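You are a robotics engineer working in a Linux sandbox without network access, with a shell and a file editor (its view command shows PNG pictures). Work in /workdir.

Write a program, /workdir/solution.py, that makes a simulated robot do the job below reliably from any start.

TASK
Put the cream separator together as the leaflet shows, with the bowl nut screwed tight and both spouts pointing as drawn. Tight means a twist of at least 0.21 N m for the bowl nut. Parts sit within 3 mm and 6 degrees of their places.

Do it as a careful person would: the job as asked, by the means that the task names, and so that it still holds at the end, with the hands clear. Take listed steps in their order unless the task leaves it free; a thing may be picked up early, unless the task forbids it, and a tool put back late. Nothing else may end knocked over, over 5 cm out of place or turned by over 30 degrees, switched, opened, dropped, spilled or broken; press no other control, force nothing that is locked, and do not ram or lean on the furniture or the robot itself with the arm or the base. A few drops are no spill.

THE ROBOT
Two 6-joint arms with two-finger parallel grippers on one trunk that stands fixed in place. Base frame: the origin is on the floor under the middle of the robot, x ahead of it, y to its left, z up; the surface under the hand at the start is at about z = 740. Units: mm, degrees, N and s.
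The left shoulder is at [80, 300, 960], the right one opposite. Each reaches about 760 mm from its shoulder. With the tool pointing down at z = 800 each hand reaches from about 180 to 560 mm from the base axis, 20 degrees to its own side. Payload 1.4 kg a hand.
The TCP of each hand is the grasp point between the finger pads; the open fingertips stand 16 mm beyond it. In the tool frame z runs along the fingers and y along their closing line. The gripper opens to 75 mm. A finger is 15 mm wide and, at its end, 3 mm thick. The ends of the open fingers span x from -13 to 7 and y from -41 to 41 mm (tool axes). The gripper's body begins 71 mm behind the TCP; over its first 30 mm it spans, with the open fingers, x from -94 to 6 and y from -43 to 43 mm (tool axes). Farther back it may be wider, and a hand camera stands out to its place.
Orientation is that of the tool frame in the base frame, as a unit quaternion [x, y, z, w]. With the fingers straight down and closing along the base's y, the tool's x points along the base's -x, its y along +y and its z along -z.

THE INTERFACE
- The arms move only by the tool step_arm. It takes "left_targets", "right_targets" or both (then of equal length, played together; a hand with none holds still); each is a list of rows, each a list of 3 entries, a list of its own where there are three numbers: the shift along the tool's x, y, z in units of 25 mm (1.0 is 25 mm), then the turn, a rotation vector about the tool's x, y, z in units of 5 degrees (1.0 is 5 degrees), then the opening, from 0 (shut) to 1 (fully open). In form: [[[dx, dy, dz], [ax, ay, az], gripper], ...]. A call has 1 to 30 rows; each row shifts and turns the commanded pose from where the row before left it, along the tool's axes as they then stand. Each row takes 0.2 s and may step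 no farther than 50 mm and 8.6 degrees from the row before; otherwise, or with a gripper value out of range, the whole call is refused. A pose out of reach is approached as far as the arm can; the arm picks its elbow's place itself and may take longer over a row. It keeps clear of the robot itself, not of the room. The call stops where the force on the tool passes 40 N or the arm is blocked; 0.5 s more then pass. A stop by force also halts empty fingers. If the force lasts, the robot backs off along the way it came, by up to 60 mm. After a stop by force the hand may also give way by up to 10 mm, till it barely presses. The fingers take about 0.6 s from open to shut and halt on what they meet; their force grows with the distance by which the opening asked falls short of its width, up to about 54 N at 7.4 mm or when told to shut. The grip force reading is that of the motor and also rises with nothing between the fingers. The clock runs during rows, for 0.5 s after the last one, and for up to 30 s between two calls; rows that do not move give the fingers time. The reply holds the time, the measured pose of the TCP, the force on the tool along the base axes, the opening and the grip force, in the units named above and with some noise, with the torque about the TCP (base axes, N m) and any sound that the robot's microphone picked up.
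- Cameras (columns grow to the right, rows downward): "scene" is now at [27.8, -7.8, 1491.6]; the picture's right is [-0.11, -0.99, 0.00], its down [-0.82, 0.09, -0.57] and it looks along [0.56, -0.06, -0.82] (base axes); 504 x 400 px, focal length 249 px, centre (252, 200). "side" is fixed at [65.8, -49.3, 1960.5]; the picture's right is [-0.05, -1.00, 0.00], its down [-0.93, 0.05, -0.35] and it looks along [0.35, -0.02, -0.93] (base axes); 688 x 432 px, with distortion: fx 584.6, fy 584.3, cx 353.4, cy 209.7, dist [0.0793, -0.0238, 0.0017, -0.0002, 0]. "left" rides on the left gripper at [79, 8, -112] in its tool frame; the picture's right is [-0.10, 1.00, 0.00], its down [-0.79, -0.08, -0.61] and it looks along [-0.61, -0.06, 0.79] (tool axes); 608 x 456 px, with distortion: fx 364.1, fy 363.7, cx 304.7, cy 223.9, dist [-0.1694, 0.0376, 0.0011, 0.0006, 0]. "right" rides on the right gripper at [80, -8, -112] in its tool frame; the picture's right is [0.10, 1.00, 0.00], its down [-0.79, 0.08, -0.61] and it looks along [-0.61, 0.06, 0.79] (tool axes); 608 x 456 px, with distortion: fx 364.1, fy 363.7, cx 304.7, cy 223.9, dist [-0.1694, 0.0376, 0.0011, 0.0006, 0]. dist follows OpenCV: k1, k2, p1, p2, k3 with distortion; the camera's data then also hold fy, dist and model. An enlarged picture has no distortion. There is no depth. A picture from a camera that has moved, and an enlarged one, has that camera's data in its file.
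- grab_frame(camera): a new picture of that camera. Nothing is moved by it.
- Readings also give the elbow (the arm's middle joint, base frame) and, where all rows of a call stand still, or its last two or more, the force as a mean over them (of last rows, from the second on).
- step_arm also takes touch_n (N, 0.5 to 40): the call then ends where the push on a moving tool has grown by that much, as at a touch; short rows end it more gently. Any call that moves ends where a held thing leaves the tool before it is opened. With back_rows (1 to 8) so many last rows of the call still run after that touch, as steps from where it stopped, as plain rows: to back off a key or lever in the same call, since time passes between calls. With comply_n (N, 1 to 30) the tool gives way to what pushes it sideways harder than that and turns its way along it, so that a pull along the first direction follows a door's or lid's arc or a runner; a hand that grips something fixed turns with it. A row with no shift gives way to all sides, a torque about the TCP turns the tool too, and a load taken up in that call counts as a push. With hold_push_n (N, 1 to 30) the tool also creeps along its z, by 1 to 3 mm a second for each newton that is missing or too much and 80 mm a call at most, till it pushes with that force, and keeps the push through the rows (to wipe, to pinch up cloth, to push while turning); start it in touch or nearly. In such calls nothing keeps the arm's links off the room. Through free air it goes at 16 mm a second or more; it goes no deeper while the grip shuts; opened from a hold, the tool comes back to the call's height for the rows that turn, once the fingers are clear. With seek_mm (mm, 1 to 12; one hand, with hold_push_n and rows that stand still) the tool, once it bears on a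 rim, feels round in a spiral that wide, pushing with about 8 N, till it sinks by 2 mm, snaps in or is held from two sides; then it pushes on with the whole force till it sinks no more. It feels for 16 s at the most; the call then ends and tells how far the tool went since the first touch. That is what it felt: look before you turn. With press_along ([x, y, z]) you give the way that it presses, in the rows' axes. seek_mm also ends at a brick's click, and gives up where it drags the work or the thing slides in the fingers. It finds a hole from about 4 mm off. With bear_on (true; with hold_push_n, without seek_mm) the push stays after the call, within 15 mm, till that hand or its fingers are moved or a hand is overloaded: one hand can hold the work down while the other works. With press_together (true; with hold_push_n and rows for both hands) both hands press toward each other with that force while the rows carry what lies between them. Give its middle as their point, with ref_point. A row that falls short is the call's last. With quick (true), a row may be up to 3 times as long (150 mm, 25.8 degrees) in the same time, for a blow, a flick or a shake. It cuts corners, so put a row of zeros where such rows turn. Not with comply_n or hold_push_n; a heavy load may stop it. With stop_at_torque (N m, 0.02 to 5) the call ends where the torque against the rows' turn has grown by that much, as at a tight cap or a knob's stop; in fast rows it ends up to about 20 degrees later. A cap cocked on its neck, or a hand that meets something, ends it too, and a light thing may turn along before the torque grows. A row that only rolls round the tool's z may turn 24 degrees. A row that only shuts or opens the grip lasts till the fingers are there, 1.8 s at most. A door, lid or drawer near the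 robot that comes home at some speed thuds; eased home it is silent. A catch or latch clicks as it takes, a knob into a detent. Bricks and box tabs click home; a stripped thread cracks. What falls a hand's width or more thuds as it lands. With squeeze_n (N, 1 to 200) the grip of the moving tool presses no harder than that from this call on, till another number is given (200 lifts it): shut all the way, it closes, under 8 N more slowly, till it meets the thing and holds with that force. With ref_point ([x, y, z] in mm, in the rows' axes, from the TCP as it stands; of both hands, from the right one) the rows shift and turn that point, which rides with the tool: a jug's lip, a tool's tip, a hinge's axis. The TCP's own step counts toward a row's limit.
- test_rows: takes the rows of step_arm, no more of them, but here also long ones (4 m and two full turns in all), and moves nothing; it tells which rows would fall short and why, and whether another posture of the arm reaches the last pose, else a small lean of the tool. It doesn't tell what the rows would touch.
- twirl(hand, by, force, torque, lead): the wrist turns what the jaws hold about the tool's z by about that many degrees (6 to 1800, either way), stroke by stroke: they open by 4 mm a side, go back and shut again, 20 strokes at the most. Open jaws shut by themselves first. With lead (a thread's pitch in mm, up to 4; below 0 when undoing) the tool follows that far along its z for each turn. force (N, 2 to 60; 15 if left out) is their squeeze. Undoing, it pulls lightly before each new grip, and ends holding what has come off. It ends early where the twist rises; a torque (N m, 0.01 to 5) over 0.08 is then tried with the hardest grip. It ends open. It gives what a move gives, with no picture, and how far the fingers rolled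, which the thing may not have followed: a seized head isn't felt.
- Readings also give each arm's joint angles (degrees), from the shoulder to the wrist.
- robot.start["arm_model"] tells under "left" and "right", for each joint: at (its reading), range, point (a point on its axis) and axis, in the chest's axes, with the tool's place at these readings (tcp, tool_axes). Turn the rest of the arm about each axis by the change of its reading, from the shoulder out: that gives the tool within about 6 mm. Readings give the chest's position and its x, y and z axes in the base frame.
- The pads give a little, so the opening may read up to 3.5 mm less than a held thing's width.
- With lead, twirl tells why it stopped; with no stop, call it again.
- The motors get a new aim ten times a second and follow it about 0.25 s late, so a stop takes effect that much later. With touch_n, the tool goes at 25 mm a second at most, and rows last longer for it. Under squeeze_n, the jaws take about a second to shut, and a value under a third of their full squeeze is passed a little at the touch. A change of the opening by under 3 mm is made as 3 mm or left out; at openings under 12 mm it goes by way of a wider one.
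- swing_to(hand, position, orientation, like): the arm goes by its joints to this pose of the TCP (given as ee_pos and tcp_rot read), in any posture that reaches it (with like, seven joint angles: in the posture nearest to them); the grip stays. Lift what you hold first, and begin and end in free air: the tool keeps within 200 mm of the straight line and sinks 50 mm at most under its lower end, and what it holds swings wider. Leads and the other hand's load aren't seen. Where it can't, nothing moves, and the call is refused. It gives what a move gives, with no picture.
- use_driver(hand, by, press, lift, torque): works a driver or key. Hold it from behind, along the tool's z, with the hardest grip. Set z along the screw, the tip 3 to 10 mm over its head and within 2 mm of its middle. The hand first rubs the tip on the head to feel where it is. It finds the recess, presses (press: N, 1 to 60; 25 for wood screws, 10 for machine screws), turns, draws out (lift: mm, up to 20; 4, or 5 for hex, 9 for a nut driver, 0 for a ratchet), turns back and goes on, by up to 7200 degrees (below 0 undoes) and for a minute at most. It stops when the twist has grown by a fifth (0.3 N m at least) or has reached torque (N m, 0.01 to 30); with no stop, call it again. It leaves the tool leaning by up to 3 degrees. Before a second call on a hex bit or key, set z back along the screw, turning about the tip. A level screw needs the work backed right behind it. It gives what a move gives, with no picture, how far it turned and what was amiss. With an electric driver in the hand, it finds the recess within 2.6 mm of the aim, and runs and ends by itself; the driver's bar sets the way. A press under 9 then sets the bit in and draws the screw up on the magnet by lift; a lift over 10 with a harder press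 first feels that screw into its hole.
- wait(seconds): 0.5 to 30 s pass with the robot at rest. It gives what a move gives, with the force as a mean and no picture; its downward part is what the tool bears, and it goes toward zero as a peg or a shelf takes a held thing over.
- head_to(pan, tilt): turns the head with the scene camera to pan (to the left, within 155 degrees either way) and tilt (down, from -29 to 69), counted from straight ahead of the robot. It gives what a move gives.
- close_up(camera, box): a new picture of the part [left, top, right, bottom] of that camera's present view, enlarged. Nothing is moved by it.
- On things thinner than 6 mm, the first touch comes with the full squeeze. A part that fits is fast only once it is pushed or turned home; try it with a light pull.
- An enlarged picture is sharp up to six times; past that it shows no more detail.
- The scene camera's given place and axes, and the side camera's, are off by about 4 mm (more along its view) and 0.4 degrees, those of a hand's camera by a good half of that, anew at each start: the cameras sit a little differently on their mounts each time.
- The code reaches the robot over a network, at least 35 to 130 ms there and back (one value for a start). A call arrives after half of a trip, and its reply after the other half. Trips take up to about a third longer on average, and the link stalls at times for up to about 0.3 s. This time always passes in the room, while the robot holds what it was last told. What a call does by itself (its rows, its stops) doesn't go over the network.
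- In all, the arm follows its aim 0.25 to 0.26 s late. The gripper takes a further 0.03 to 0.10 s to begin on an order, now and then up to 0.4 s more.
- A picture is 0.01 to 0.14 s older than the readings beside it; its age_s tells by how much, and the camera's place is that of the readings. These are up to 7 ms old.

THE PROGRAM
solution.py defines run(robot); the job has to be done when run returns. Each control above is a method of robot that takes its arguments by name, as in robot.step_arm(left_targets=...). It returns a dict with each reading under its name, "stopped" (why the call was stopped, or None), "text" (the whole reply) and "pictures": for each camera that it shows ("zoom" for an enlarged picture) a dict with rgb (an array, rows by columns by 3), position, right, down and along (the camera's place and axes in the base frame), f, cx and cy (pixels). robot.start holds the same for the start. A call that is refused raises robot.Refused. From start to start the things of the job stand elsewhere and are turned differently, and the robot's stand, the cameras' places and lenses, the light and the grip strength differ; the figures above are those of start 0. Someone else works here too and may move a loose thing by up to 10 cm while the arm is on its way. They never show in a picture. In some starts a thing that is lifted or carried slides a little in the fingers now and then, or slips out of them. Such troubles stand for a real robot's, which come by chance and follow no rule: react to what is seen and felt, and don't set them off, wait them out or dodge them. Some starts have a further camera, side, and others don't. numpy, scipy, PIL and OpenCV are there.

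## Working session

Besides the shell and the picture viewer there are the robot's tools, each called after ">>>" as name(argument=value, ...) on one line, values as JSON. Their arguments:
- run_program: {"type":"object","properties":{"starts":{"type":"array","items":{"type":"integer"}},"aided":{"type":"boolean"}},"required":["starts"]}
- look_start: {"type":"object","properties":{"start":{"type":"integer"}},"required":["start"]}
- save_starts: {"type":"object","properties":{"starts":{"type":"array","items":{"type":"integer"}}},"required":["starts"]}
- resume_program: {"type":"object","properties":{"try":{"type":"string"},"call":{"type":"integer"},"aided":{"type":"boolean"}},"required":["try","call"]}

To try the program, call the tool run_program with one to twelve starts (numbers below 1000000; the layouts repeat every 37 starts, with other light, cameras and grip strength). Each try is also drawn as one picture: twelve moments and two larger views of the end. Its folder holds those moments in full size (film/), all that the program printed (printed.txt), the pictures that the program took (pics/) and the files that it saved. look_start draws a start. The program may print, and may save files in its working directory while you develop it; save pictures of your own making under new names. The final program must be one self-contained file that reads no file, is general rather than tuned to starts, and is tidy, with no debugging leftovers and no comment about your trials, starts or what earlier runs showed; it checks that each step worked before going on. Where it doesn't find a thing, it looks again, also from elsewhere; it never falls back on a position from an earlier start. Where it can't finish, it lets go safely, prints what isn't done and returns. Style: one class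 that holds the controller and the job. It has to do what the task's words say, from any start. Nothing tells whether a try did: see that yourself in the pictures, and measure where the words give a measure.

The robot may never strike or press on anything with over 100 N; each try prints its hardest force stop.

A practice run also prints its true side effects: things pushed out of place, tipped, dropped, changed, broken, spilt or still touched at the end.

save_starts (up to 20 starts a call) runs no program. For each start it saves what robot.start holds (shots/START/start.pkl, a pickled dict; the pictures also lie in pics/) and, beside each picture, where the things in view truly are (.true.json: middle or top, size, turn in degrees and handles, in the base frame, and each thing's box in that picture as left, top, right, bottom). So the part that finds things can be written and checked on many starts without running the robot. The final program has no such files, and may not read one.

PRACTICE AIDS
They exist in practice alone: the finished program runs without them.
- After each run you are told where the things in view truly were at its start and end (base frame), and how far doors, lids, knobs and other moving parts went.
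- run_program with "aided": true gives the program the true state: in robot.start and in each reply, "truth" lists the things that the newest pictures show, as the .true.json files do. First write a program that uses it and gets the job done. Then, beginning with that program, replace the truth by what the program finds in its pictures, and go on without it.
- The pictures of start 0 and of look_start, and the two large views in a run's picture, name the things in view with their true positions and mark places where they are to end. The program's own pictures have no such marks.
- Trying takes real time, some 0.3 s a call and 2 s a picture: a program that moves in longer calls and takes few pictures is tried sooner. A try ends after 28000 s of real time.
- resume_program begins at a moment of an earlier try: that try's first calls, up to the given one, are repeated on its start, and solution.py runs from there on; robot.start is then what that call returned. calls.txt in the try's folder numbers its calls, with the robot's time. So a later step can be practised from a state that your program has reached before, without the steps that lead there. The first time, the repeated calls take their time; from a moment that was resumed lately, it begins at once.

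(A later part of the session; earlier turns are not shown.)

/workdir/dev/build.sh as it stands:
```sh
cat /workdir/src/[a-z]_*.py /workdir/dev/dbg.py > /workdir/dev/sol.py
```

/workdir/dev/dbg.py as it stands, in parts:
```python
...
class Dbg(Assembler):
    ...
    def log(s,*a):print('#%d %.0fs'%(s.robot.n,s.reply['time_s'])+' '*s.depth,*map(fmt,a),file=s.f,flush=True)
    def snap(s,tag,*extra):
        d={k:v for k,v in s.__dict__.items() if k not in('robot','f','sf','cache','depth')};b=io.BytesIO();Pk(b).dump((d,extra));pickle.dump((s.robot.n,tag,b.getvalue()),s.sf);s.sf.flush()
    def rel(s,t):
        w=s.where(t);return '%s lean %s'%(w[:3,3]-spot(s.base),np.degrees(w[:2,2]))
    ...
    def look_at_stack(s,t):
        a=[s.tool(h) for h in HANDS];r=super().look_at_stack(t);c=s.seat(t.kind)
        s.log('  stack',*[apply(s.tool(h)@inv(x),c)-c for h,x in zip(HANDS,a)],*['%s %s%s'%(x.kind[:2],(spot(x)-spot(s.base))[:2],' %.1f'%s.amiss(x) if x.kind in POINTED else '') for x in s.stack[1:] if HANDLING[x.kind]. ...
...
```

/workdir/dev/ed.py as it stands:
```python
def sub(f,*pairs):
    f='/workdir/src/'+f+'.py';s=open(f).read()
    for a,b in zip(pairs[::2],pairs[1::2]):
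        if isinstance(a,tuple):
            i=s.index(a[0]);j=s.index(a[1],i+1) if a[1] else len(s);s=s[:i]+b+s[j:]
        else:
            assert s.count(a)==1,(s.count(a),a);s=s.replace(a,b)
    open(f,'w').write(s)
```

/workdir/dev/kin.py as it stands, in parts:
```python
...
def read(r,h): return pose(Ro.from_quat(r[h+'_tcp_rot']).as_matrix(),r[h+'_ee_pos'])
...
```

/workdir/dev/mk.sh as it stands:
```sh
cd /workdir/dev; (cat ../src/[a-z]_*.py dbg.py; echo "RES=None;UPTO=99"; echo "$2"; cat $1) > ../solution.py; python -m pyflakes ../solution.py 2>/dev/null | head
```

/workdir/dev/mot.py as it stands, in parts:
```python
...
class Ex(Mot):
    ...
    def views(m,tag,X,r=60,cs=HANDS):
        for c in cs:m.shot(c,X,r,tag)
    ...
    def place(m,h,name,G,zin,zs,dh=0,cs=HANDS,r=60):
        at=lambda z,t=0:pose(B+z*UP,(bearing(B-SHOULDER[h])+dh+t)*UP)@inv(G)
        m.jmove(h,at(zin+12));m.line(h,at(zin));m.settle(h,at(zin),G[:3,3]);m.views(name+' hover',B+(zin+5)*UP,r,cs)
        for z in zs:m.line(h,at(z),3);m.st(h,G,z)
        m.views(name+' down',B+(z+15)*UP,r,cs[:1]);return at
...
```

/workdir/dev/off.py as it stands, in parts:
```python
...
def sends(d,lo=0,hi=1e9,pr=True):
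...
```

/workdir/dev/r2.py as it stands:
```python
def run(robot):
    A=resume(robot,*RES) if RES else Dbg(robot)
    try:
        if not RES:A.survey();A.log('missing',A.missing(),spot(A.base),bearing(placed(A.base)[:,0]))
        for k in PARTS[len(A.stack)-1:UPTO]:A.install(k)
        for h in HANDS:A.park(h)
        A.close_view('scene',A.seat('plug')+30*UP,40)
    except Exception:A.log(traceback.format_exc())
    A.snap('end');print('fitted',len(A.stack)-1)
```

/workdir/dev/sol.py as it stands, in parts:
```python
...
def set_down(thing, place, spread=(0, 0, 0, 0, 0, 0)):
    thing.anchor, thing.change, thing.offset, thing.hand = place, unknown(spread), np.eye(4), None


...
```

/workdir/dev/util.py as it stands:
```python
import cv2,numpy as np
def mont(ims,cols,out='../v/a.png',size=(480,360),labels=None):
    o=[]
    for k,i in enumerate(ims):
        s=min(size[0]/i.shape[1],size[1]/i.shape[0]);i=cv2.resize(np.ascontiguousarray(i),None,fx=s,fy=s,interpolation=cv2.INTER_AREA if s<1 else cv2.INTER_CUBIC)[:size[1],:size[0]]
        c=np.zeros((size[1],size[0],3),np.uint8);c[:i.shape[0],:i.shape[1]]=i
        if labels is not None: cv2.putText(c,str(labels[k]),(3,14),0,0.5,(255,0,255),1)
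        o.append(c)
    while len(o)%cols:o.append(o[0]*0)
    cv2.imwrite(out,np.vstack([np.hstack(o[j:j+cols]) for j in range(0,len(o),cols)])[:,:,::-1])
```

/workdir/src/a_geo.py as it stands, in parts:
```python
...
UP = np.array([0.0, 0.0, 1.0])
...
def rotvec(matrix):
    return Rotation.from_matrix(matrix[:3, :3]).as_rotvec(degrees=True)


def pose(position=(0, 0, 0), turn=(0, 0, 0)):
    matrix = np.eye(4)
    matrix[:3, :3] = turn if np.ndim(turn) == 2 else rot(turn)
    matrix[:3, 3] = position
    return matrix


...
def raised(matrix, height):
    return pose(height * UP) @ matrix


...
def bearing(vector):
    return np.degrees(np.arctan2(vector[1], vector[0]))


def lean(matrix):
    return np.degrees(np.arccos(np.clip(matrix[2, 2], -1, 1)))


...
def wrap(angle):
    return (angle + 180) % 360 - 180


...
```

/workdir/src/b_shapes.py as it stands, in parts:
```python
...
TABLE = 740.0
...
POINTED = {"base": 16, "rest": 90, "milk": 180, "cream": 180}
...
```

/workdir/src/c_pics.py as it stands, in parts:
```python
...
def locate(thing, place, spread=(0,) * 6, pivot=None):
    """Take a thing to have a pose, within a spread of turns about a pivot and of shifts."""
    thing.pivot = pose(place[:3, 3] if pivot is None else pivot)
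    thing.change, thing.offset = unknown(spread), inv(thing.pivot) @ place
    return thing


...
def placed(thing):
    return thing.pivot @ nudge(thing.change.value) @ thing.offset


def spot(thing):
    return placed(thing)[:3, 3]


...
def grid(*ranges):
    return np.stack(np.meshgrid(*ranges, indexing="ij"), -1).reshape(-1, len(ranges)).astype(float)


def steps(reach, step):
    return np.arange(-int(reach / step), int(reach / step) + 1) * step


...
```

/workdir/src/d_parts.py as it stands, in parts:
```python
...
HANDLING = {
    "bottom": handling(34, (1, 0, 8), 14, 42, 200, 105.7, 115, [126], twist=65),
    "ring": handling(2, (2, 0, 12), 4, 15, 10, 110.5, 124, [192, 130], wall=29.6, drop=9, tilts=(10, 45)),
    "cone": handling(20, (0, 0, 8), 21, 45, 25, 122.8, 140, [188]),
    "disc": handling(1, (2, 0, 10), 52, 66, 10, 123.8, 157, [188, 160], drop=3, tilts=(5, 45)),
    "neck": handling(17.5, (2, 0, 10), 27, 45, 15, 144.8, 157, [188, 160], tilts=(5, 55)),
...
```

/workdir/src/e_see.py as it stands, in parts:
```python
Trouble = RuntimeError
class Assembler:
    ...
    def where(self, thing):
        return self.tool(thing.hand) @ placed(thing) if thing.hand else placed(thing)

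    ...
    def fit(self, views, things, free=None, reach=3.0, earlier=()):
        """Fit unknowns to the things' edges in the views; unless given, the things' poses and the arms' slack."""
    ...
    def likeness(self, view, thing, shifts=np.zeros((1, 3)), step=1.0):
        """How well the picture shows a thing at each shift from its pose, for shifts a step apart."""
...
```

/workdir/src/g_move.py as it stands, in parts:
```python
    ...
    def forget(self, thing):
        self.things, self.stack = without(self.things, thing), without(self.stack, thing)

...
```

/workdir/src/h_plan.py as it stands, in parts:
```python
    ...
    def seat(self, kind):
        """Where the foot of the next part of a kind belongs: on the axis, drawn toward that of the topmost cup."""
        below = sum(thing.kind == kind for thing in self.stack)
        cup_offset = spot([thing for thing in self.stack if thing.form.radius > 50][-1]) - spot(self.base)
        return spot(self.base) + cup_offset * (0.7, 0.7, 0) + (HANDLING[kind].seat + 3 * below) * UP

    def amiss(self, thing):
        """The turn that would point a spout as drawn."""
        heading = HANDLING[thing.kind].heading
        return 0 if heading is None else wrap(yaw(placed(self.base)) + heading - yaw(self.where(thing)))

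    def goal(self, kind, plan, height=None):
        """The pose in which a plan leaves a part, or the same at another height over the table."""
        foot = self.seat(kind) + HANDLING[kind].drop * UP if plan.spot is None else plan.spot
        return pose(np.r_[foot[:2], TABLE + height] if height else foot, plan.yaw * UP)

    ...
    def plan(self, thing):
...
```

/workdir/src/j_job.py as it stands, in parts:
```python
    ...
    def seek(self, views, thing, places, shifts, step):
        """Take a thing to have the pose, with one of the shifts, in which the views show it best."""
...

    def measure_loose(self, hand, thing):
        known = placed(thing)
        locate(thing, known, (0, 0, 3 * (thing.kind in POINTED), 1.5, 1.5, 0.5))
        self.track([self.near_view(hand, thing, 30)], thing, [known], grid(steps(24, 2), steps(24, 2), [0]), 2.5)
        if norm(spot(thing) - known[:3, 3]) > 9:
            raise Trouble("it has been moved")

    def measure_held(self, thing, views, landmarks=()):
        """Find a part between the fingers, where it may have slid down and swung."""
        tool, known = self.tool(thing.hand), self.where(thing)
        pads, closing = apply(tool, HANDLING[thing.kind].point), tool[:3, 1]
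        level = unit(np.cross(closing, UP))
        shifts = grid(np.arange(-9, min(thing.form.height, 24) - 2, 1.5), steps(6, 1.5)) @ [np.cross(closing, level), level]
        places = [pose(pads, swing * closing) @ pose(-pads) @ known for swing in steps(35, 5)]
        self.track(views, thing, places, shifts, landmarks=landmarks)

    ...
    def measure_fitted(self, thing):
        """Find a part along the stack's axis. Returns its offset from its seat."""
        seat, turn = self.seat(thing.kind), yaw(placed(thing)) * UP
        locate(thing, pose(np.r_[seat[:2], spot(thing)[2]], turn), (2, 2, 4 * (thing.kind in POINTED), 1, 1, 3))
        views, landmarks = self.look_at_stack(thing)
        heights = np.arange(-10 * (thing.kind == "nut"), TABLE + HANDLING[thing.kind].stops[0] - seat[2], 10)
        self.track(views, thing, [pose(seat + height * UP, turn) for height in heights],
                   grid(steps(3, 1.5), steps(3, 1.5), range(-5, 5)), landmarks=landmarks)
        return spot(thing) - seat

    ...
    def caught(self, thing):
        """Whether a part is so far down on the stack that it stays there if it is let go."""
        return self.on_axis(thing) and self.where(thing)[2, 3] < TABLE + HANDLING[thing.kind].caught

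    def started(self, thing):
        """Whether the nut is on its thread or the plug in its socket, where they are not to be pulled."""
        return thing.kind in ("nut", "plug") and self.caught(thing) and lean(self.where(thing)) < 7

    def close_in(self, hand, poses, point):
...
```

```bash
    # -------------------------------------------------------------- the job

    def search(self, kind):
        """Look for a part all over the table, first with the head, then with the hands."""
        for hand in HANDS:
            self.park(hand)
        self.find_parts(self.table_view())
        if kind in self.missing() and self.tried:
            self.things.append(body(kind, self.goal(kind, Record(spot=None, yaw=self.tried[-1].yaw))))
            with suppress(Trouble):
                self.measure_fitted(self.things[-1])
        for hand in HANDS[::-1]:
            for angles in self.lookouts(hand, self.cells(kind), 8) if kind in self.missing() else ():
                if kind in self.missing():
                    self.travel(hand, angles)
                    self.find_parts(self.wide_view(hand))
            self.park(hand)

    def next_part(self, kind):
        """The part of a kind to go on with: the one in a hand, else the one on the stack, else the farthest."""
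        if kind in self.missing():
            self.search(kind)
        found = [thing for thing in without(self.things, *self.stack) if thing.kind == kind]
        if not found:
            raise Trouble("it is not to be found")
        return max(found, key=lambda thing: (bool(thing.hand), self.on_axis(thing), spot(thing)[0]))

    def recover(self, kind):
        """After a trouble, bring the hands into free air."""
        for hand, arm in self.arms.items():
            thing = self.held(hand)
            if thing and self.caught(thing):
                self.let_go(thing)
            elif not self.parked(hand):
                if not thing:
                    self.work_fingers(hand, HANDLING[kind].opening)
                self.follow(hand, paced(hand, [arm.angles, lifted(hand, arm.angles, forward(hand, arm.angles)[2, 3] + 20, 3)]))

    def install(self, kind):
        """Fit the next part of a kind, trying anew after each trouble."""
        self.tried, trouble = [], None
        for _ in range(12):
            try:
                if trouble:
                    trouble = None
                    self.recover(kind)
                thing = self.next_part(kind)
                if not thing.hand:
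                    if self.on_axis(thing) and self.accept(thing):
                        return
                    self.grip(thing, self.plan(thing))
                plan = self.tried[-1]
                self.revise(thing, plan)
                (self.put_on if plan.spot is None else self.set_aside)(thing, plan)
            except (Trouble, self.robot.Refused) as error:
                trouble = error
        raise Trouble(f"{kind}: {trouble or 'it does not sit in its place'}")

    def assemble(self):
        self.survey()
        for kind in PARTS:
            self.install(kind)
        for hand in HANDS:
            self.park(hand)
''')
sub('a_geo','from itertools import product','from contextlib import suppress\nfrom itertools import product')
s=open('dbg.py').read()
s=s.replace("A.cache=Record(view=None)","A.cache={}")
s=s.replace("""'%s t%d s%d h%d turn%.0f c%.1f%s%s'%(x.hand[0],x.tilt,x.side,x.heading,x.turn,x.cost,' cr'*x.cramped,' relay'*(not x.fitting))""","""'%s t%d s%d h%d y%.0f c%.1f%s%s'%(x.hand[0],x.tilt,x.side,x.heading,x.yaw,x.cost,' cr'*x.cramped,' relay'*(x.spot is not None))""")
i=s.index("    def close_view(s,*a):");j=s.index("    def settle(")
s=s[:i]+'''    def close_view(s,*a):
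        v=super().close_view(*a)
        pickle.dump((s.robot.n,v.lens.get('truth'),[t.kind for t in s.things if t.hand]),open('truth.pkl','ab'));v.lens['truth']=None
        return v
    def track(s,views,t,*a,**k):
        s.snap('pre',[Record(**dict(v.__dict__,marks=[])) for v in views],t,a,k);s.was=s.where(t);return super().track(views,t,*a,**k)
    def confirm(s,views,t,sc):
        d=s.where(t)
        s.log('  see',t,views[-1],' '.join('%.2f'%x for x in sc),s.rel(t),'d',(d-s.was)[:3,3],'%.0f'%norm(rotvec(d@inv(s.was))),*(['amiss %.1f'%s.amiss(t)] if t.kind in POINTED else []))
        s.snap('fit',[Record(**dict(v.__dict__,marks=[])) for v in views],t);return super().confirm(views,t,sc)
    def look_at_stack(s,t):
        a=[s.tool(h) for h in HANDS];r=super().look_at_stack(t);c=s.seat(t.kind)
        s.log('  stack',*[apply(s.tool(h)@inv(x),c)-c for h,x in zip(HANDS,a)],*['%s %s%s'%(x.kind[:2],(spot(x)-spot(s.base))[:2],' %.1f'%s.amiss(x) if x.kind in POINTED else '') for x in s.stack[1:] if HANDLING[x.kind].play]);return r
'''+s[j:]
s=s.replace("""if not l.startswith(('time_s','left','right','chest','head','stopped'))]""","""if not l.startswith(('time_s','left','right','chest','head','stopped')) and 'so far' not in l]""")
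s=s.replace("'install grip press_home put align lower let_go accept screw_down tighten search recover work_fingers sweep plan measure_fitted'","'install grip press_home put_on set_aside align lower let_go accept screw_down tighten search recover work_fingers sweep plan aim'")
s=s.replace("'plan','measure_fitted')","'plan','accept')")
open('dbg.py','w').write(s)
s=open('off.py').read()
s=s.replace(" for t in (A.things if things is None else things) if t.hand in(None,view.camera)]"," for t in (A.things if things is None else things)]")
i=s.index("from cal0 import");j=s.index("def fingers(A)");s=s[:i]+s[j:]
i=s.index("def at(");j=s.index("def sends(")
s=s[:i]+'''def at(d,n,tag='fit'):
    "state at picture n"
    if d not in _S:_S[d]=snaps(RD(d))
    A=Assembler.__new__(Assembler);x=thaw(A,[b for m,t,b in _S[d] if m==n-(tag in('fit','pre')) and t==tag][-1])
    if tag in('fit','pre'):
        for v in x[0]:pic(d,v.lens)
    return (A,*x)
def show(L,cols=2,size=(608,456),allthings=False):
    ims=[];lab=[]
    for d,n in L:
        A,V,t=at(d,n)
        for v in V:ims.append(draw(A,v,A.things if allthings else [t]));lab.append('%s %d %s'%(d,n,v.camera[0]))
    mont(ims,cols,size=size,labels=lab)
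def loads(f):
    f=open(f,'rb');o=[]
    while True:
        try:o.append(pickle.load(f))
        except Exception:return o
'''+s[j:]
open('off.py','w').write(s)
E
python t.py; sh mk.sh r2.py; grep -n "anchor\|set_down\|\.posture\b\|agreement\|self.mount" ../src/*; cat feas.py dry.py | head -80
```

```text
../src/e_see.py:78:        return self.tool_frame(hand, self.posture(hand))[0]
../src/e_see.py:93:        postures = {hand: self.posture(hand) for hand in HANDS}
../src/j_job.py:161:        frames = self.true_chain(hand, arm.angles, self.posture(hand).load)
from off import *
import sys
LAY=pickle.load(open('lay.pkl','rb'))
def layout(s):
    A=fake(s);A.things=[body(NAMES[t['name']],pose(foot(t),t['yaw']*UP)) for t in TRUTH[s]];D=[t for t in A.things if t.kind in('disc','neck')];c=np.mean([spot(t) for t in D],0)*[1,1,0]
    ring=[t for t in A.things if t.kind=='ring'][0]
    A.things+=[body('plug',pose(c+756*UP)),body('rack',pose(c+740*UP,(bearing(placed(D[0])[:,0])+90)*UP)),body('rest',raised(placed(ring),-9))]+[body(k,LAY[s][k][1]) for k in('nut','tank','base')]
    A.base=A.things[-1];A.stack=[A.base];return A
if __name__=='__main__':
  for s in eval(sys.argv[1]):
    A=layout(s);o=[];t0=time.time()
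    for kind in PARTS:
        t=max((t for t in A.loose() if t.kind==kind),key=lambda t:spot(t)[0])
        for k in range(3):
            try:p=A.plan(t)
            except Trouble:o.append(kind.upper()+'!');set_down(t,pose(A.seat(kind)));break
            if p.cost>9 or k or p.cramped or not p.fitting:o.append('%s %s%d %.0f%s%s'%(kind,p.hand[0],p.tilt,p.cost,' cr'*p.cramped,' relay'*(not p.fitting)))
            set_down(t,raised(p.place,-HANDLING[kind].drop*p.fitting));h=HANDLING[kind].heading
            if p.fitting and (h is None or abs(wrap(bearing(p.place[:,0])-h-bearing(placed(A.base)[:,0])))<2):break
        A.stack.append(t)
    print(s,'%.0fs'%(time.time()-t0),', '.join(o),flush=True)
import sys,os,pickle;sys.path.insert(0,'/workdir')
from solution import *
st=pickle.load(open('/workdir/shots/0/start.pkl','rb'));os.makedirs('/tmp/dry',exist_ok=True);os.chdir('/tmp/dry')
class R:
    start=st;Refused=KeyError
    T={h:forward(h,read_joints(st,h)) for h in HANDS};g={h:75 for h in HANDS};warned=0
    def wait(s,**k):
        r=dict(st,stopped=None)
        for h in HANDS:
            a=inverse(h,s.T[h]);r[h+'_ee_pos']=s.T[h][:3,3];r[h+'_tcp_rot']=Rotation.from_matrix(s.T[h][:3,:3]).as_quat();r[h+'_joint angles']=np.insert(a*JOINT_SIGN[h]+JOINT_ZERO,2,0);r[h+'_opening']=s.g[h]
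            if ((a<JOINT_LOW-3)|(a>JOINT_HIGH+3)).any() and s.warned<8:s.warned+=1;print('limit',h,a,s.T[h][:3,3])
        return r
    def step_arm(s,**k):
        for h in HANDS:
            for d,w,g in k.get(h+'_targets',[]):
                assert norm(d)<=2 and norm(w)<=1.72;s.T[h]=s.T[h]@pose(np.array(d)*25,np.array(w)*5);s.g[h]=g*75
        return s.wait()
    def grab_frame(s,camera):return st
    def close_up(s,camera,box):
        assert box[2]>box[0] and box[3]>box[1];return {'pictures':{'zoom':st['pictures'][camera]}}
run(R());print('dry ok')
```

```bash
cd /workdir/dev; cat > t.py <<'E'
from ed import sub
sub('j_job',('    def track(','    def measure_loose('),'''    def shown(self, views, thing, landmarks):
        """Fit a thing to the views. Returns how well each of them then shows it."""
        self.fit(views, [thing, *landmarks])
        return [self.likeness(view, thing)[0] for view in views]

    def confirm(self, views, thing, landmarks=()):
        if max(self.shown(views, thing, landmarks)) < 0.2:
            self.forget(thing)
            raise Trouble("it is not where it was expected")

    def track(self, views, thing, places, shifts, step, landmarks=()):
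        """Fit a thing as it is believed to lie, unless it shows clearly better in another pose."""
        score, steady = sum(self.shown(views, thing, landmarks)), dict(vars(thing))
        self.seek(views, thing, places, shifts, step)
        if sum(self.shown(views, thing, landmarks)) < 1.15 * score + 0.03:
            vars(thing).update(steady)
        self.confirm(views, thing, landmarks)

''',
'self.track(views, thing, places, shifts, landmarks=landmarks)','self.track(views, thing, places, shifts, 1.5, landmarks)',
('        heights = np.arange(-10','        return spot(thing) - seat'),
'''        heights = np.arange({"nut": -9, "plug": 0}.get(thing.kind, 4), TABLE + HANDLING[thing.kind].stops[0] - seat[2], 10)
        self.seek(views, thing, [pose(seat + height * UP, turn) for height in heights], grid(steps(3, 1.5), steps(3, 1.5), range(-5, 5)), 1.5)
        self.confirm(views, thing, landmarks)
''',
'''        return thing.kind in ("nut", "plug") and self.caught(thing) and lean(self.where(thing)) < 7
''','''        place = pose(-self.seat(thing.kind)) @ self.where(thing)
        return thing.kind in ("nut", "plug") and self.caught(thing) and lean(place) < 7 and norm(place[:2, 3]) < 3
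''')
s=open('dbg.py').read()
i=s.index("    def track(s");j=s.index("    def look_at_stack(")
s=s[:i]+'''    was=None
    def track(s,views,t,*a,**k):
        s.snap('pre',[Record(**dict(v.__dict__,marks=[])) for v in views],t,a,k);s.was=s.where(t);return super().track(views,t,*a,**k)
    def shown(s,*a):
        s.sc=super().shown(*a);return s.sc
    def confirm(s,views,t,lm=()):
        try:return super().confirm(views,t,lm)
        finally:
            d=s.where(t);w=d if s.was is None else s.was;s.was=None
            s.log('  see',t,views[-1],' '.join('%.2f'%x for x in s.sc),s.rel(t),*([] if w is d else ['d',(d-w)[:3,3],'%.0f'%norm(rotvec(d@inv(w)))]),*(['amiss %.1f'%s.amiss(t)] if t.kind in POINTED else []))
            s.snap('fit',[Record(**dict(v.__dict__,marks=[])) for v in views],t)
'''+s[j:]
open('dbg.py','w').write(s)
s=open('feas.py').read()
s=s.replace('set_down(t,raised(p.place,-HANDLING[kind].drop*p.fitting))','locate(t,raised(A.goal(kind,p),-HANDLING[kind].drop*p.fitting))').replace('set_down','locate').replace("try:p=A.plan(t)","try:p=A.plan(t);p.fitting=p.spot is None").replace("(h is None or abs(wrap(bearing(p.place[:,0])-h-bearing(placed(A.base)[:,0])))<2)","abs(A.amiss(t))<2")
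open('feas.py','w').write(s)
E
python t.py; sh mk.sh r2.py "UPTO=5"; time python feas.py '(0,7,14)'
```

```text
0 20s 
7 21s ring r25 9
14 17s cream l40 10
real	0m58.487s
user	0m57.774s
sys	0m0.132s
```

>>> run_program(starts=[9,14], aided=true)

```text
start 9: the program ran to its end; ended at 520 s after 378 calls; force stops 0; side effects: none; picture: runs/022_start9/film.png
truly, at the start (base frame, mm): bowl bottom middle [468.0, -62.0, 780.0], turned -88.0 degrees; rubber ring middle [475.0, -161.0, 751.0], turned -118.0 degrees; distributor cone middle [530.0, -272.0, 759.0], turned -110.0 degrees; cone disc middle [257.0, -123.0, 768.0], turned -92.0 degrees; cone disc middle [255.0, -205.0, 768.0], turned -92.0 degrees; cone disc middle [252.0, -287.0, 768.0], turned -92.0 degrees; cone disc middle [250.0, -369.0, 768.0], turned -92.0 degrees; cone disc middle [339.0, -125.0, 768.0], turned -92.0 degrees; cone disc middle [337.0, -207.0, 768.0], turned -92.0 degrees; cone disc middle [332.0, -371.0, 768.0], turned -92.0 degrees; necked disc middle [334.0, -289.0, 773.0], turned -92.0 degrees; bowl hood middle [570.0, -85.0, 769.0], turned -3.0 degrees; milk spout middle [587.0, 249.0, 769.0], turned -1.0 degrees; cream spout middle [302.0, 451.0, 757.0], turned -80.0 degrees; float chamber middle [322.0, 249.0, 761.0], turned -66.0 degrees; float middle [267.0, 11.0, 753.0], turned -93.0 degrees
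truly, at the end (base frame, mm): bowl bottom middle [450.0, 80.0, 886.0], turned -91.0 degrees; rubber ring middle [449.0, 80.0, 853.0], turned -135.0 degrees; distributor cone middle [451.0, 79.0, 882.0], turned -72.0 degrees; cone disc middle [257.0, -123.0, 768.0], turned -92.0 degrees; cone disc middle [255.0, -205.0, 768.0], turned -92.0 degrees; cone disc middle [252.0, -287.0, 768.0], turned -92.0 degrees; cone disc middle [250.0, -369.0, 768.0], turned -92.0 degrees; cone disc middle [451.0, 78.0, 869.0], turned -75.0 degrees; cone disc middle [451.0, 79.0, 872.0], turned -31.0 degrees; cone disc middle [332.0, -371.0, 768.0], turned -92.0 degrees; necked disc middle [334.0, -289.0, 773.0], turned -92.0 degrees; bowl hood middle [570.0, -85.0, 769.0], turned -3.0 degrees; milk spout middle [587.0, 249.0, 769.0], turned -1.0 degrees; cream spout middle [302.0, 451.0, 757.0], turned -80.0 degrees; float chamber middle [322.0, 249.0, 761.0], turned -66.0 degrees; float middle [267.0, 11.0, 753.0], turned -93.0 degrees
fitted 5

start 14: the program ran to its end; ended at 616 s after 399 calls; force stops 0; side effects: none; picture: runs/022_start14/film.png
truly, at the start (base frame, mm): bowl bottom middle [609.0, -213.0, 780.0], turned 137.0 degrees; rubber ring middle [504.0, -339.0, 751.0], turned -70.0 degrees; distributor cone middle [535.0, -546.0, 759.0], turned 34.0 degrees; cone disc middle [327.0, -237.0, 768.0], turned -90.0 degrees; cone disc middle [327.0, -319.0, 768.0], turned -90.0 degrees; cone disc middle [327.0, -401.0, 768.0], turned -90.0 degrees; cone disc middle [327.0, -483.0, 768.0], turned -90.0 degrees; cone disc middle [409.0, -237.0, 768.0], turned -90.0 degrees; cone disc middle [409.0, -319.0, 768.0], turned -90.0 degrees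; cone disc middle [409.0, -483.0, 768.0], turned -90.0 degrees; necked disc middle [409.0, -401.0, 773.0], turned -90.0 degrees; bowl hood middle [628.0, -341.0, 769.0], turned -80.0 degrees; milk spout middle [619.0, 124.0, 769.0], turned 22.0 degrees; cream spout middle [341.0, 301.0, 757.0], turned 158.0 degrees; float chamber middle [328.0, 89.0, 761.0], turned -115.0 degrees; float middle [266.0, -92.0, 753.0], turned -46.0 degrees
truly, at the end (base frame, mm): bowl bottom middle [500.0, -70.0, 886.0], turned 149.0 degrees; rubber ring middle [501.0, -70.0, 853.0], turned -13.0 degrees; distributor cone middle [500.0, -71.0, 882.0], turned 78.0 degrees; cone disc middle [327.0, -237.0, 768.0], turned -90.0 degrees; cone disc middle [327.0, -319.0, 768.0], turned -90.0 degrees; cone disc middle [327.0, -401.0, 768.0], turned -90.0 degrees; cone disc middle [327.0, -483.0, 768.0], turned -90.0 degrees; cone disc middle [409.0, -237.0, 768.0], turned -90.0 degrees; cone disc middle [500.0, -70.0, 872.0], turned -75.0 degrees; cone disc middle [500.0, -71.0, 869.0], turned -48.0 degrees; necked disc middle [409.0, -401.0, 773.0], turned -90.0 degrees; bowl hood middle [628.0, -341.0, 769.0], turned -80.0 degrees; milk spout middle [619.0, 124.0, 769.0], turned 22.0 degrees; cream spout middle [341.0, 301.0, 757.0], turned 158.0 degrees; float chamber middle [328.0, 89.0, 761.0], turned -115.0 degrees; float middle [266.0, -92.0, 753.0], turned -46.0 degrees
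fitted 5
```

```bash
cd /workdir/runs; grep -v "TEXT\|work_f" 022_start14/log.txt | cut -d' ' -f1,3- | sed 's/  */ /g;s/ T\[.*//' | head -150
```

```text
#63 missing [] [503.9 -71.8 740. ] 0.25
#63 install bottom
#63 plan bottom -> r t30 s0 h10 y50 c0.7
#63 grip bottom r t30 s0 h10 y50 c0.7
#65 see bottom pic66 0.50 [ 108.8 -142.5 0.1] lean [ 0. -0.] d [0.4 0.1 0.1] 0
#66 settle 0 [0.8 0.1 0.6] [-0.2 -0.2 0. ]
#71 settle 4 [-0. -0.2 0.3] [0.1 0. 0.3]
#75 see bottom pic76 0.49 [ 101.7 -143.1 15.4] lean [2.1 0.4] d [0.5 0.2 1.1] 0
#75 put_on bottom r t30 s0 h10 y50 c0.7
#76 align bottom r t30 s0 h10 y50 c0.7 126
#78 stack [ 0.4 0.8 -0.6] [-0. -0.4 -0.5]
#78 see bottom pic79 0.48 0.55 [ 0.8 -2.3 139.4] lean [-0.4 0.1] d [-0.1 0.3 -0.2] 0
#85 settle 6 [1.5 0.8 2.6] [ 0.2 -0.2 -0. ]
#85 lower bottom [503.9 -71.8 845.7]
#86 at [ 1. -0.2 123. ] lean [-0.2 0. ] F[-0.9 -0.5 -1.5]
#87 at [ 0.9 -0.2 123. ] lean [-0.3 0.1] F[ 0. 0.2 -0.6]
#88 at [ -1.6 -1.2 118.5] lean [0.7 0.2] F[ 5. 1.7 -2.1]
#89 at [ 0.2 0.4 116.5] lean [-0.2 0.2] F[ 2.1 1. -1.2]
#90 at [ -0.5 0.8 112.5] lean [-0.1 -0.1] F[ 1.4 -0.7 1.1]
#91 at [ -0.4 0.6 111.9] lean [-0.1 -0.1] F[ 0.6 -0.5 4.9]
#92 at [ -0.3 0.4 112.3] lean [ 0. -0.5] F[ 0.7 -0.1 0.6]
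#93 at [ -0. 0.5 112. ] lean [-0.2 -0.1] F[ 1. -0.5 2.5]
#94 at [ 0.1 -0.2 111.1] lean [ 0.1 -0.2] F[-1.9 -1.1 0.7]
#95 at [ 0.1 -0.2 110.2] lean [-0.1 0.1] F[-1.2 -0.6 -0.9]
#96 at [ -0.3 1.3 106. ] lean [-0. 0.1] F[-2.6 -1.4 -2.2]
#97 lower -> True
#97 let_go bottom
#102 stack [-0.1 -0.1 -0. ] [0.4 0.2 0.5]
#102 see bottom pic103 0.59 0.58 [ 0.3 0.1 106.3] lean [-0.1 0. ]
#102 accept bottom -> True
#102 install ring
#102 plan ring -> r t25 s-1 h-70 y90 c8.6
#102 grip ring r t25 s-1 h-70 y90 c8.6
#104 see ring pic105 0.75 [ 4.2 -268.4 8.9] lean [ 0. -0.] d [-0.1 -0.3 -0.1] 0
#105 settle 0 [0.2 0.3 0.1] [ 0.2 -0. 0.5]
#108 settle 2 [0.5 0.2 0.2] [ 0. 0. -0.]
#112 see ring pic113 0.30 [ 3.6 -269.9 32.8] lean [ 1.5 -0.4] d [-1.1 -1.1 -1.9] 2
#112 put_on ring r t25 s-1 h-70 y90 c8.6
#113 !! put_on RuntimeError('stopped in row 9 (right hand): the held thing left the tool; the commanded pose is now the measured one')
#113 recover ring
#115 search ring
#125 plan ring -> r t25 s-1 h-60 y80 c8.3
#125 grip ring r t25 s-1 h-60 y80 c8.3
#127 see ring pic128 0.79 [ 6.2 -280.9 8.9] lean [ 0. -0.] d [ 0.2 -0.3 -0.1] 0
#129 settle 1 [-0.8 -0.9 0.2] [ 0.2 -0.1 0.1]
#134 settle 4 [ 0.5 0.5 -0.1] [-0.1 -0.2 -0.2]
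#135 !! grip RuntimeError('the fingers missed it')
#135 recover ring
#137 plan ring -> r t25 s1 h90 y-50 c9.6
#137 grip ring r t25 s1 h90 y-50 c9.6
#139 see ring pic140 0.46 [ 3.6 -279.2 8.8] lean [ 0. -0.] d [-2.6 1.7 -0.1] 0
#142 settle 2 [ 1. -0.5 0.7] [-0.2 -0.1 0. ]
#146 settle 3 [-0.4 0.1 1. ] [ 0. -0.1 -0. ]
#147 !! grip RuntimeError('the fingers missed it')
#147 recover ring
#149 plan ring -> r t25 s-1 h-70 y90 c9.2
#149 grip ring r t25 s-1 h-70 y90 c9.2
#152 see ring pic153 0.31 [ 4. -279. 8.8] lean [ 0. -0.] d [ 0.3 0.3 -0. ] 0
#154 settle 1 [-0.4 -0.4 -0.3] [0.2 0.2 0. ]
#155 settle 0 [-0.3 -0.4 0.7] [0.2 0.2 0. ]
#159 see ring pic160 0.36 [ -0. -274.3 32.8] lean [ 1.7 -10.4] d [-1.8 4.8 -0.5] 10
#159 put_on ring r t25 s-1 h-70 y90 c9.2
#160 align ring r t25 s-1 h-70 y90 c9.2 192
#162 stack [-0.1 0.1 -0.4] [ 0.5 -0.1 0.1]
#162 see ring pic163 0.45 0.53 [ 9.3 -2.4 204.7] lean [-6.3 -2.5] d [ 7.2 1.1 -3. ] 6
#163 settle 0 [0.5 0.1 1.2] [ 0.2 0.2 -0.1]
#165 stack [-0. -0.1 -0.1] [-0.2 -0.2 -0. ]
#165 see ring pic166 0.64 0.66 [ -0.6 0.2 189.1] lean [ 2.8 -0.9] d [-0. 0.6 -1.7] 3
#167 settle 2 [ 0.2 -0.4 1.2] [ 0.1 -0.9 0.1]
#167 align ring r t25 s-1 h-70 y90 c9.2 130
#170 stack [ 0. -0.1 -0.1] [-0.3 0.2 0. ]
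#170 see ring pic171 0.66 0.50 [ 0.2 1.4 136.2] lean [-0.1 0.4] d [ 0. 0. -0.1] 0
#177 settle 6 [-0.6 -0.3 -2.1] [-0.2 0.2 -0.1]
#177 lower ring [503.9 -71.8 859.5]
#178 at [ 0.3 -0.5 126.7] lean [0.2 0. ] F[-1.9 0.1 -0.5]
#179 at [ 0.7 -0.1 123.5] lean [ 0. -0.] F[1.4 0.5 1.4]
#180 at [ 0.3 -0.7 121.5] lean [-0. -0.] F[1.2 0.5 1. ]
#181 lower -> True
#181 let_go ring
#186 stack [ 0.1 0. -0.1] [0.1 0.1 0.2]
#186 see ring pic187 0.62 0.66 [ 0.7 0. 110.9] lean [ 0.1 -2.2]
#186 accept ring -> True
#186 install cone
#186 plan cone -> r t30 s0 h-20 y50 c0.6
#186 grip cone r t30 s0 h-20 y50 c0.6
#188 see cone pic189 0.62 [ 35.7 -474.3 -0. ] lean [ 0. -0.] d [ 0.4 0.4 -0. ] 0
#193 settle 4 [1. 0.1 1.4] [ 0. -0.2 -0.1]
#195 settle 1 [-0.7 0.2 -0.5] [0.1 0.3 0.1]
#199 see cone pic200 0.53 [ 31.3 -471.5 18.5] lean [ 1.1 -0.8] d [0.1 0.3 0.6] 0
#199 put_on cone r t30 s0 h-20 y50 c0.6
#200 align cone r t30 s0 h-20 y50 c0.6 188
#202 stack [-0.2 -0.1 -0. ] [-0.1 -0.2 -0.2]
#202 see cone pic203 0.51 0.44 [ 0.4 1.6 199.4] lean [-0.5 0.4] d [ 1. 1.1 -1.3] 1
#205 settle 2 [0.4 0. 1.2] [ 0.1 -0. -0. ]
#205 lower cone [503.9 -71.8 862.8]
#206 at [ 0.7 0.2 185.9] lean [-0.2 0. ] F[1.8 1.4 0.3]
#207 at [ -0. -0.2 181.8] lean [ 0.1 -0.2] F[1.9 1.6 0. ]
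#208 at [ -0. -0.4 179.5] lean [ 0.1 -0.2] F[ 0.1 0.6 -0.4]
#209 at [ -0.2 -0.4 177.2] lean [ 0.1 -0.2] F[1.3 0.2 0.5]
#210 at [ 0.3 -0.7 171. ] lean [-0.1 -0. ] F[ 1.5 -0.2 0.6]
#211 at [ 0.2 -0.6 165.8] lean [-0.2 -0.1] F[ 1. 0.4 -0.2]
#212 at [ 1.9 0.6 162.6] lean [-0.6 -0.4] F[-0.3 0.2 2.8]
#213 at [ -0.3 -0.5 158.6] lean [ 0.1 -0.1] F[-0.7 -1.4 -1.3]
#214 at [ -0.1 0.5 157.3] lean [0.2 0. ] F[-0.7 -0.1 -0.5]
#215 at [ -0.4 0.3 148.6] lean [ 0. -0.1] F[0.1 0.1 0.6]
#216 at [ -0. 0.2 141.8] lean [-0.1 -0.1] F[-0.1 -0.3 0.2]
#217 at [ 0.2 -0.6 138.3] lean [0.3 0.2] F[-2.2 -1.5 0.1]
#218 lower -> False
#218 align cone r t30 s0 h-20 y50 c0.6 188
#221 stack [ 0.1 0. -0.1] [-0. 0. 0.4]
#221 see cone pic222 0.48 0.46 [ 0.3 0.5 183.9] lean [ 0.5 -0. ] d [ 0.1 0.1 -0.4] 0
#223 settle 2 [-0.3 0.4 -1. ] [-0.1 0. -0.1]
#223 lower cone [503.9 -71.8 862.8]
#224 at [ -0.7 -1.4 185.3] lean [0.1 0.2] F[1.7 1.3 0.4]
#225 at [ -0.1 -1. 184.1] lean [0. 0.1] F[1.3 0.4 0.2]
#226 at [ 1.1 -0.3 182.5] lean [-0.2 -0.1] F[-0.8 -0.9 -0.1]
#227 at [ -0.1 -0.8 176.2] lean [ 0. -0.] F[-2.2 0. 0.2]
#228 at [ 0.3 -0. 175.3] lean [-0.1 -0.1] F[1.5 2.2 0.9]
#229 at [ -0. -0.1 169. ] lean [-0.1 -0. ] F[-0.6 -0.9 1. ]
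#230 at [ 0.3 0.3 159.9] lean [-0.1 -0.1] F[-3. -2.2 -1.3]
#231 at [ 0.1 -0.2 153.2] lean [-0.1 -0. ] F[-0.4 0. 0.4]
#232 at [ -0. 0.1 149.5] lean [0.2 0.1] F[-0.5 0.9 0.7]
#233 at [ 0.3 0.3 142.2] lean [-0.1 -0.1] F[0.3 0.1 1.4]
#234 at [ -1. 0.9 140.4] lean [0.1 0. ] F[-2.2 -0.1 -0.6]
#235 at [ 0.2 1.2 135.1] lean [-0.4 -0.2] F[ 0.3 -0.1 0.7]
#236 at [ 0.7 -1. 131.8] lean [0.1 0.2] F[-0.3 0.7 0.4]
#237 lower -> False
#237 align cone r t30 s0 h-20 y50 c0.6 188
#240 stack [ 0. 0. -0.1] [-0. 0.2 0.5]
#240 see cone pic241 0.50 0.45 [ 0.8 -0.2 183.4] lean [0.3 0.3] d [-0.1 0.2 -0.4] 0
#241 settle 1 [0.4 0.6 1.2] [ 0.3 -0.3 0.1]
#241 lower cone [503.9 -71.8 862.8]
#242 at [ 0.4 0.6 187. ] lean [-0.1 -0.2] F[1.4 1. 0.6]
#243 at [ 0. -0.2 184.8] lean [-0.1 0. ] F[ 2.7 -0.1 0.5]
#244 at [ 0.1 -0.2 182.2] lean [-0.1 0. ] F[ 0.3 1.2 -0.8]
#245 at [ -0.8 -0.5 177.9] lean [0.1 0. ] F[-2.7 -0.4 -0.9]
#246 at [ 0.4 0. 175.8] lean [-0.2 -0. ] F[0.6 0.3 1.2]
#247 at [ -0.1 -0.1 173.5] lean [-0.1 0. ] F[-1.8 -1.1 -0.9]
#248 at [ 0.3 0.4 169.7] lean [-0.1 -0.2] F[-0.6 0. 0. ]
#249 at [ -0.4 0.4 166.9] lean [-0.1 -0.1] F[-2.1 -0.3 -0.4]
#250 at [ 0.2 -0.1 165.3] lean [0.1 0.1] F[-0.7 0.2 -0.6]
#251 lower -> False
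#251 !! put_on RuntimeError('it does not go on')
#251 recover cone
#252 put_on cone r t30 s0 h-20 y50 c0.6
#252 align cone r t30 s0 h-20 y50 c0.6 188
#255 stack [-0. -0.1 -0. ] [-0.2 -0.6 0.3]
#255 see cone pic256 0.42 0.46 [ 1.2 0. 189.2] lean [ 0.2 -0.2] d [ 0.1 0.3 -0.3] 0
#256 settle 1 [-0.2 0.3 -0.7] [-0.2 -0.3 -0.1]
#256 lower cone [503.9 -71.8 862.8]
```

```bash
cd /workdir/dev; cat > t.py <<'E'
from off import *
g=lambda v,k=2:' '.join('%5.*f'%(k,x) for x in v)
for n,ins,h,c0,a0,pl,path,a1,F,T,op,held in sends((22,14),pr=False):
    if 200<=n<=251 or 76<=n<=90:print(n,ins[:3],len(path),'dc',g((path[-1]-c0)[:5]),'| mv',g((a1-a0)[:5]),'| res',g((path[-1]-a1)[:5]))
E
python t.py
```

```text
76 put 18 dc 15.32 -19.00  5.46 16.61 16.90 | mv 15.25 -19.35  4.51 17.50 16.26 | res -0.13 -1.20  0.06 -0.79  0.65
79 ali 3 dc  0.16  2.00  1.54 -2.03  0.40 | mv  0.09  0.65  1.60 -2.18  0.42 | res -0.05  0.16 -0.00 -0.64  0.63
80 ali 1 dc  0.05  0.19  0.07  0.00  0.00 | mv  0.09  0.21  0.11 -0.10  0.26 | res -0.09  0.13 -0.04 -0.54  0.37
81 ali 1 dc  0.00  0.00  0.06  0.00 -0.62 | mv -0.02  0.11  0.25 -0.24 -0.27 | res -0.07  0.02 -0.22 -0.31  0.02
82 ali 1 dc  0.00  0.00 -0.83  0.68 -0.04 | mv -0.06  0.04 -0.18  0.50  0.09 | res -0.01 -0.02 -0.87 -0.13 -0.12
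83 ali 1 dc  0.00  0.00 -0.20  0.00 -0.05 | mv  0.04  0.08 -0.87  0.42  0.01 | res -0.05 -0.09 -0.19 -0.55 -0.18
84 ali 1 dc  0.00  0.07  0.67  0.00 -0.10 | mv  0.00  0.07  0.56 -0.22 -0.18 | res -0.05 -0.10 -0.08 -0.33 -0.10
85 ali 1 dc  0.00 -1.23  0.00 -0.09  0.00 | mv  0.03 -0.27  0.64 -0.48 -0.03 | res -0.08 -1.06 -0.72  0.06 -0.07
86 low 2 dc -0.01  1.08  0.42 -0.81  0.07 | mv -0.06  0.15  0.01 -0.58 -0.08 | res -0.03 -0.13 -0.30 -0.17  0.08
87 low 2 dc  0.01  0.14  0.47 -0.47  0.22 | mv  0.06 -0.02  0.03 -0.01 -0.01 | res -0.07  0.03  0.13 -0.63  0.31
88 low 2 dc  0.50 -2.05  1.80 -2.27 -2.86 | mv  0.41 -0.52  1.76 -1.93 -2.39 | res  0.02 -1.50  0.18 -0.97 -0.16
89 low 2 dc  0.23 -0.33  1.41 -1.99 -0.93 | mv  0.41 -0.44  1.42 -2.15 -1.20 | res -0.16 -1.38  0.18 -0.82  0.11
90 low 2 dc -0.08  0.84  0.93 -1.17 -0.10 | mv -0.05 -0.08  1.14 -1.29  0.09 | res -0.19 -0.46 -0.03 -0.70 -0.07
200 put 27 dc 55.38 -19.43 -7.96 26.18 -2.30 | mv 55.39 -19.70 -8.67 26.73 -1.82 | res  0.07 -0.87  0.19 -0.48 -0.44
203 ali 3 dc -0.54  0.01  2.54 -2.26  1.03 | mv -0.23  0.05  2.07 -1.90  0.10 | res -0.24 -0.91  0.66 -0.84  0.48
204 ali 1 dc -0.28  0.00  0.28 -0.19  0.44 | mv -0.19 -0.01  0.41 -0.39  0.49 | res -0.32 -0.90  0.54 -0.64  0.44
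205 ali 1 dc -0.14 -0.10  0.08  0.00  0.00 | mv -0.17 -0.06  0.30 -0.12  0.03 | res -0.30 -0.94  0.31 -0.52  0.42
206 low 2 dc -0.04  0.08  0.68 -0.76  0.05 | mv -0.03  0.04  0.23 -0.49 -0.02 | res -0.31 -0.89  0.76 -0.79  0.49
207 low 2 dc -0.02 -0.01  0.65 -0.56  0.06 | mv -0.16 -0.05  0.97 -0.80  0.42 | res -0.16 -0.86  0.45 -0.55  0.13
208 low 2 dc  0.16  0.31  0.58 -0.63 -0.60 | mv  0.02  0.08  0.39 -0.40 -0.10 | res -0.02 -0.63  0.64 -0.77 -0.37
209 low 2 dc  0.10  0.16  0.64 -0.70 -0.18 | mv  0.07 -0.05  0.61 -0.60 -0.10 | res  0.00 -0.41  0.67 -0.88 -0.46
210 low 2 dc  0.08  0.64  0.95 -1.08 -0.13 | mv  0.10  0.03  1.41 -1.56 -0.19 | res -0.01  0.21  0.21 -0.40 -0.39
211 low 2 dc  0.06  0.25  1.19 -1.36 -0.00 | mv  0.03  0.01  1.24 -1.34  0.01 | res  0.02  0.45  0.16 -0.41 -0.40
212 low 2 dc  0.06  0.41  1.37 -1.63 -0.01 | mv  0.03  0.09  0.75 -1.30  0.05 | res  0.04  0.76  0.78 -0.73 -0.46
213 low 8 dc -0.02 -0.18 -0.84  0.94  0.04 | mv -0.00  0.23  0.28  0.21  0.01 | res  0.03  0.36 -0.34 -0.01 -0.43
214 low 8 dc  0.03  0.27 -0.01 -0.17 -0.02 | mv -0.00  0.38 -0.28  0.08  0.00 | res  0.05  0.25 -0.07 -0.26 -0.45
215 low 2 dc -0.02  0.15  2.37 -2.34 -0.13 | mv -0.00 -0.00  2.08 -2.30 -0.01 | res  0.04  0.40  0.22 -0.30 -0.57
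216 low 2 dc -0.01  0.42  1.41 -1.81 -0.13 | mv -0.06  0.20  1.32 -1.65  0.01 | res  0.09  0.62  0.32 -0.46 -0.71
217 low 8 dc -0.02  0.13 -0.64  0.43  0.19 | mv  0.01  0.63 -0.38  0.32 -0.09 | res  0.07  0.12  0.06 -0.34 -0.43
218 low 1 dc -0.24 -0.23 -0.12  0.05  0.63 | mv  0.04  0.02 -0.06 -0.06  0.32 | res -0.22 -0.13 -0.00 -0.24 -0.11
219 ali 9 dc -0.03 -2.00 -9.53 10.66  0.01 | mv -0.19 -0.93 -9.09 10.21  0.07 | res -0.06 -1.20 -0.44  0.21 -0.17
222 ali 1 dc  0.00 -0.42  0.00  0.14 -0.50 | mv -0.03 -0.57 -0.30  0.30 -0.08 | res -0.03 -1.06 -0.13  0.06 -0.58
223 ali 1 dc  0.00  0.00  0.79 -0.45  0.00 | mv  0.01 -0.10  0.34 -0.17 -0.09 | res -0.04 -0.95  0.32 -0.22 -0.49
224 low 2 dc  0.13  0.15  0.63 -0.62 -0.12 | mv  0.14 -0.07  0.87 -0.60 -0.31 | res -0.05 -0.74  0.08 -0.24 -0.29
225 low 2 dc  0.08  0.50  0.58 -0.80  0.20 | mv -0.05  0.06  0.23 -0.40  0.09 | res  0.08 -0.31  0.43 -0.65 -0.19
226 low 2 dc  0.06  0.34  0.60 -0.71  0.06 | mv -0.00  0.06  0.38 -0.70 -0.01 | res  0.14 -0.03  0.65 -0.65 -0.12
227 low 2 dc  0.06  0.16  0.58 -0.47  0.06 | mv  0.00  0.00  1.36 -1.14  0.01 | res  0.19  0.13 -0.14  0.01 -0.08
228 low 2 dc  0.06  0.13  0.94 -1.08  0.04 | mv  0.12 -0.05  0.32 -0.49  0.11 | res  0.14  0.31  0.48 -0.58 -0.14
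229 low 2 dc  0.04  0.21  1.22 -1.30 -0.13 | mv  0.15  0.10  1.29 -1.32 -0.13 | res  0.02  0.42  0.41 -0.57 -0.15
230 low 2 dc  0.00  0.32  1.54 -1.76  0.06 | mv -0.01  0.38  1.53 -1.87  0.10 | res  0.04  0.35  0.42 -0.46 -0.18
231 low 2 dc  0.01  0.29  1.59 -1.79 -0.09 | mv -0.02  0.09  1.40 -1.50 -0.08 | res  0.07  0.55  0.61 -0.75 -0.20
232 low 8 dc -0.05 -0.27 -0.58  0.18  0.03 | mv  0.00  0.38  0.08 -0.21  0.01 | res  0.01 -0.10 -0.06 -0.37 -0.19
233 low 2 dc -0.00  0.43  2.26 -2.32 -0.00 | mv -0.07  0.06  1.72 -2.10  0.10 | res  0.08  0.28  0.49 -0.58 -0.29
234 low 8 dc -0.00  0.06 -0.52  0.29 -0.12 | mv  0.09  0.11  0.23 -0.08 -0.13 | res -0.02  0.23 -0.26 -0.22 -0.28
235 low 2 dc -0.16  0.46  1.89 -2.19  0.03 | mv -0.09  0.03  1.36 -1.92  0.03 | res -0.09  0.66  0.27 -0.49 -0.27
236 low 8 dc  0.03  0.21 -0.82  0.73 -0.04 | mv -0.09  0.61 -0.39  0.42 -0.10 | res  0.03  0.26 -0.17 -0.17 -0.21
237 low 1 dc  0.02 -0.38  0.11  0.18 -0.08 | mv  0.09  0.01 -0.02  0.09 -0.01 | res -0.04 -0.14 -0.04 -0.08 -0.29
238 ali 10 dc -0.06 -2.19 -10.74 12.10  0.04 | mv -0.14 -1.21 -10.07 11.35  0.08 | res  0.04 -1.11 -0.70  0.67 -0.33
241 ali 1 dc  0.00 -0.47  0.00  0.16  0.38 | mv  0.09 -0.29 -0.33  0.66 -0.06 | res -0.05 -1.28 -0.37  0.17  0.12
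242 low 2 dc -0.03 -0.18  1.56 -1.46  0.13 | mv -0.12 -0.36  0.72 -1.00  0.36 | res  0.04 -1.11  0.47 -0.29 -0.11
243 low 2 dc  0.02  0.37  0.53 -0.45 -0.27 | mv  0.06 -0.05  0.55 -0.41 -0.30 | res -0.00 -0.69  0.44 -0.33 -0.08
244 low 2 dc -0.01  0.64  0.47 -0.52  0.19 | mv  0.01  0.04  0.54 -0.58  0.03 | res -0.02 -0.09  0.37 -0.27  0.07
245 low 2 dc -0.01  0.21  0.48 -0.52  0.13 | mv -0.08  0.08  0.78 -0.61  0.09 | res  0.06  0.04  0.07 -0.17  0.11
246 low 2 dc  0.03  0.14  0.95 -1.18 -0.01 | mv  0.10 -0.00  0.59 -0.91 -0.10 | res -0.01  0.19  0.44 -0.44  0.20
247 low 8 dc -0.01 -0.24 -0.58  0.27 -0.02 | mv  0.07  0.01  0.48 -0.41 -0.04 | res -0.09 -0.06 -0.63  0.24  0.22
248 low 2 dc -0.03  0.45  2.10 -2.01  0.19 | mv -0.11  0.13  0.72 -0.91  0.20 | res -0.01  0.26  0.75 -0.85  0.20
249 low 8 dc  0.01  0.08 -0.56  0.34 -0.21 | mv  0.02  0.01  0.64 -0.56 -0.01 | res -0.02  0.33 -0.45  0.04  0.00
250 low 8 dc -0.08  0.13 -0.13  0.09 -0.05 | mv -0.05  0.38 -0.30  0.21  0.01 | res -0.04  0.08 -0.28 -0.08 -0.06
251 low 1 dc  0.04 -0.54  0.04  0.17 -0.04 | mv  0.03 -0.01 -0.03  0.07 -0.02 | res -0.03 -0.45 -0.22  0.03 -0.07
```

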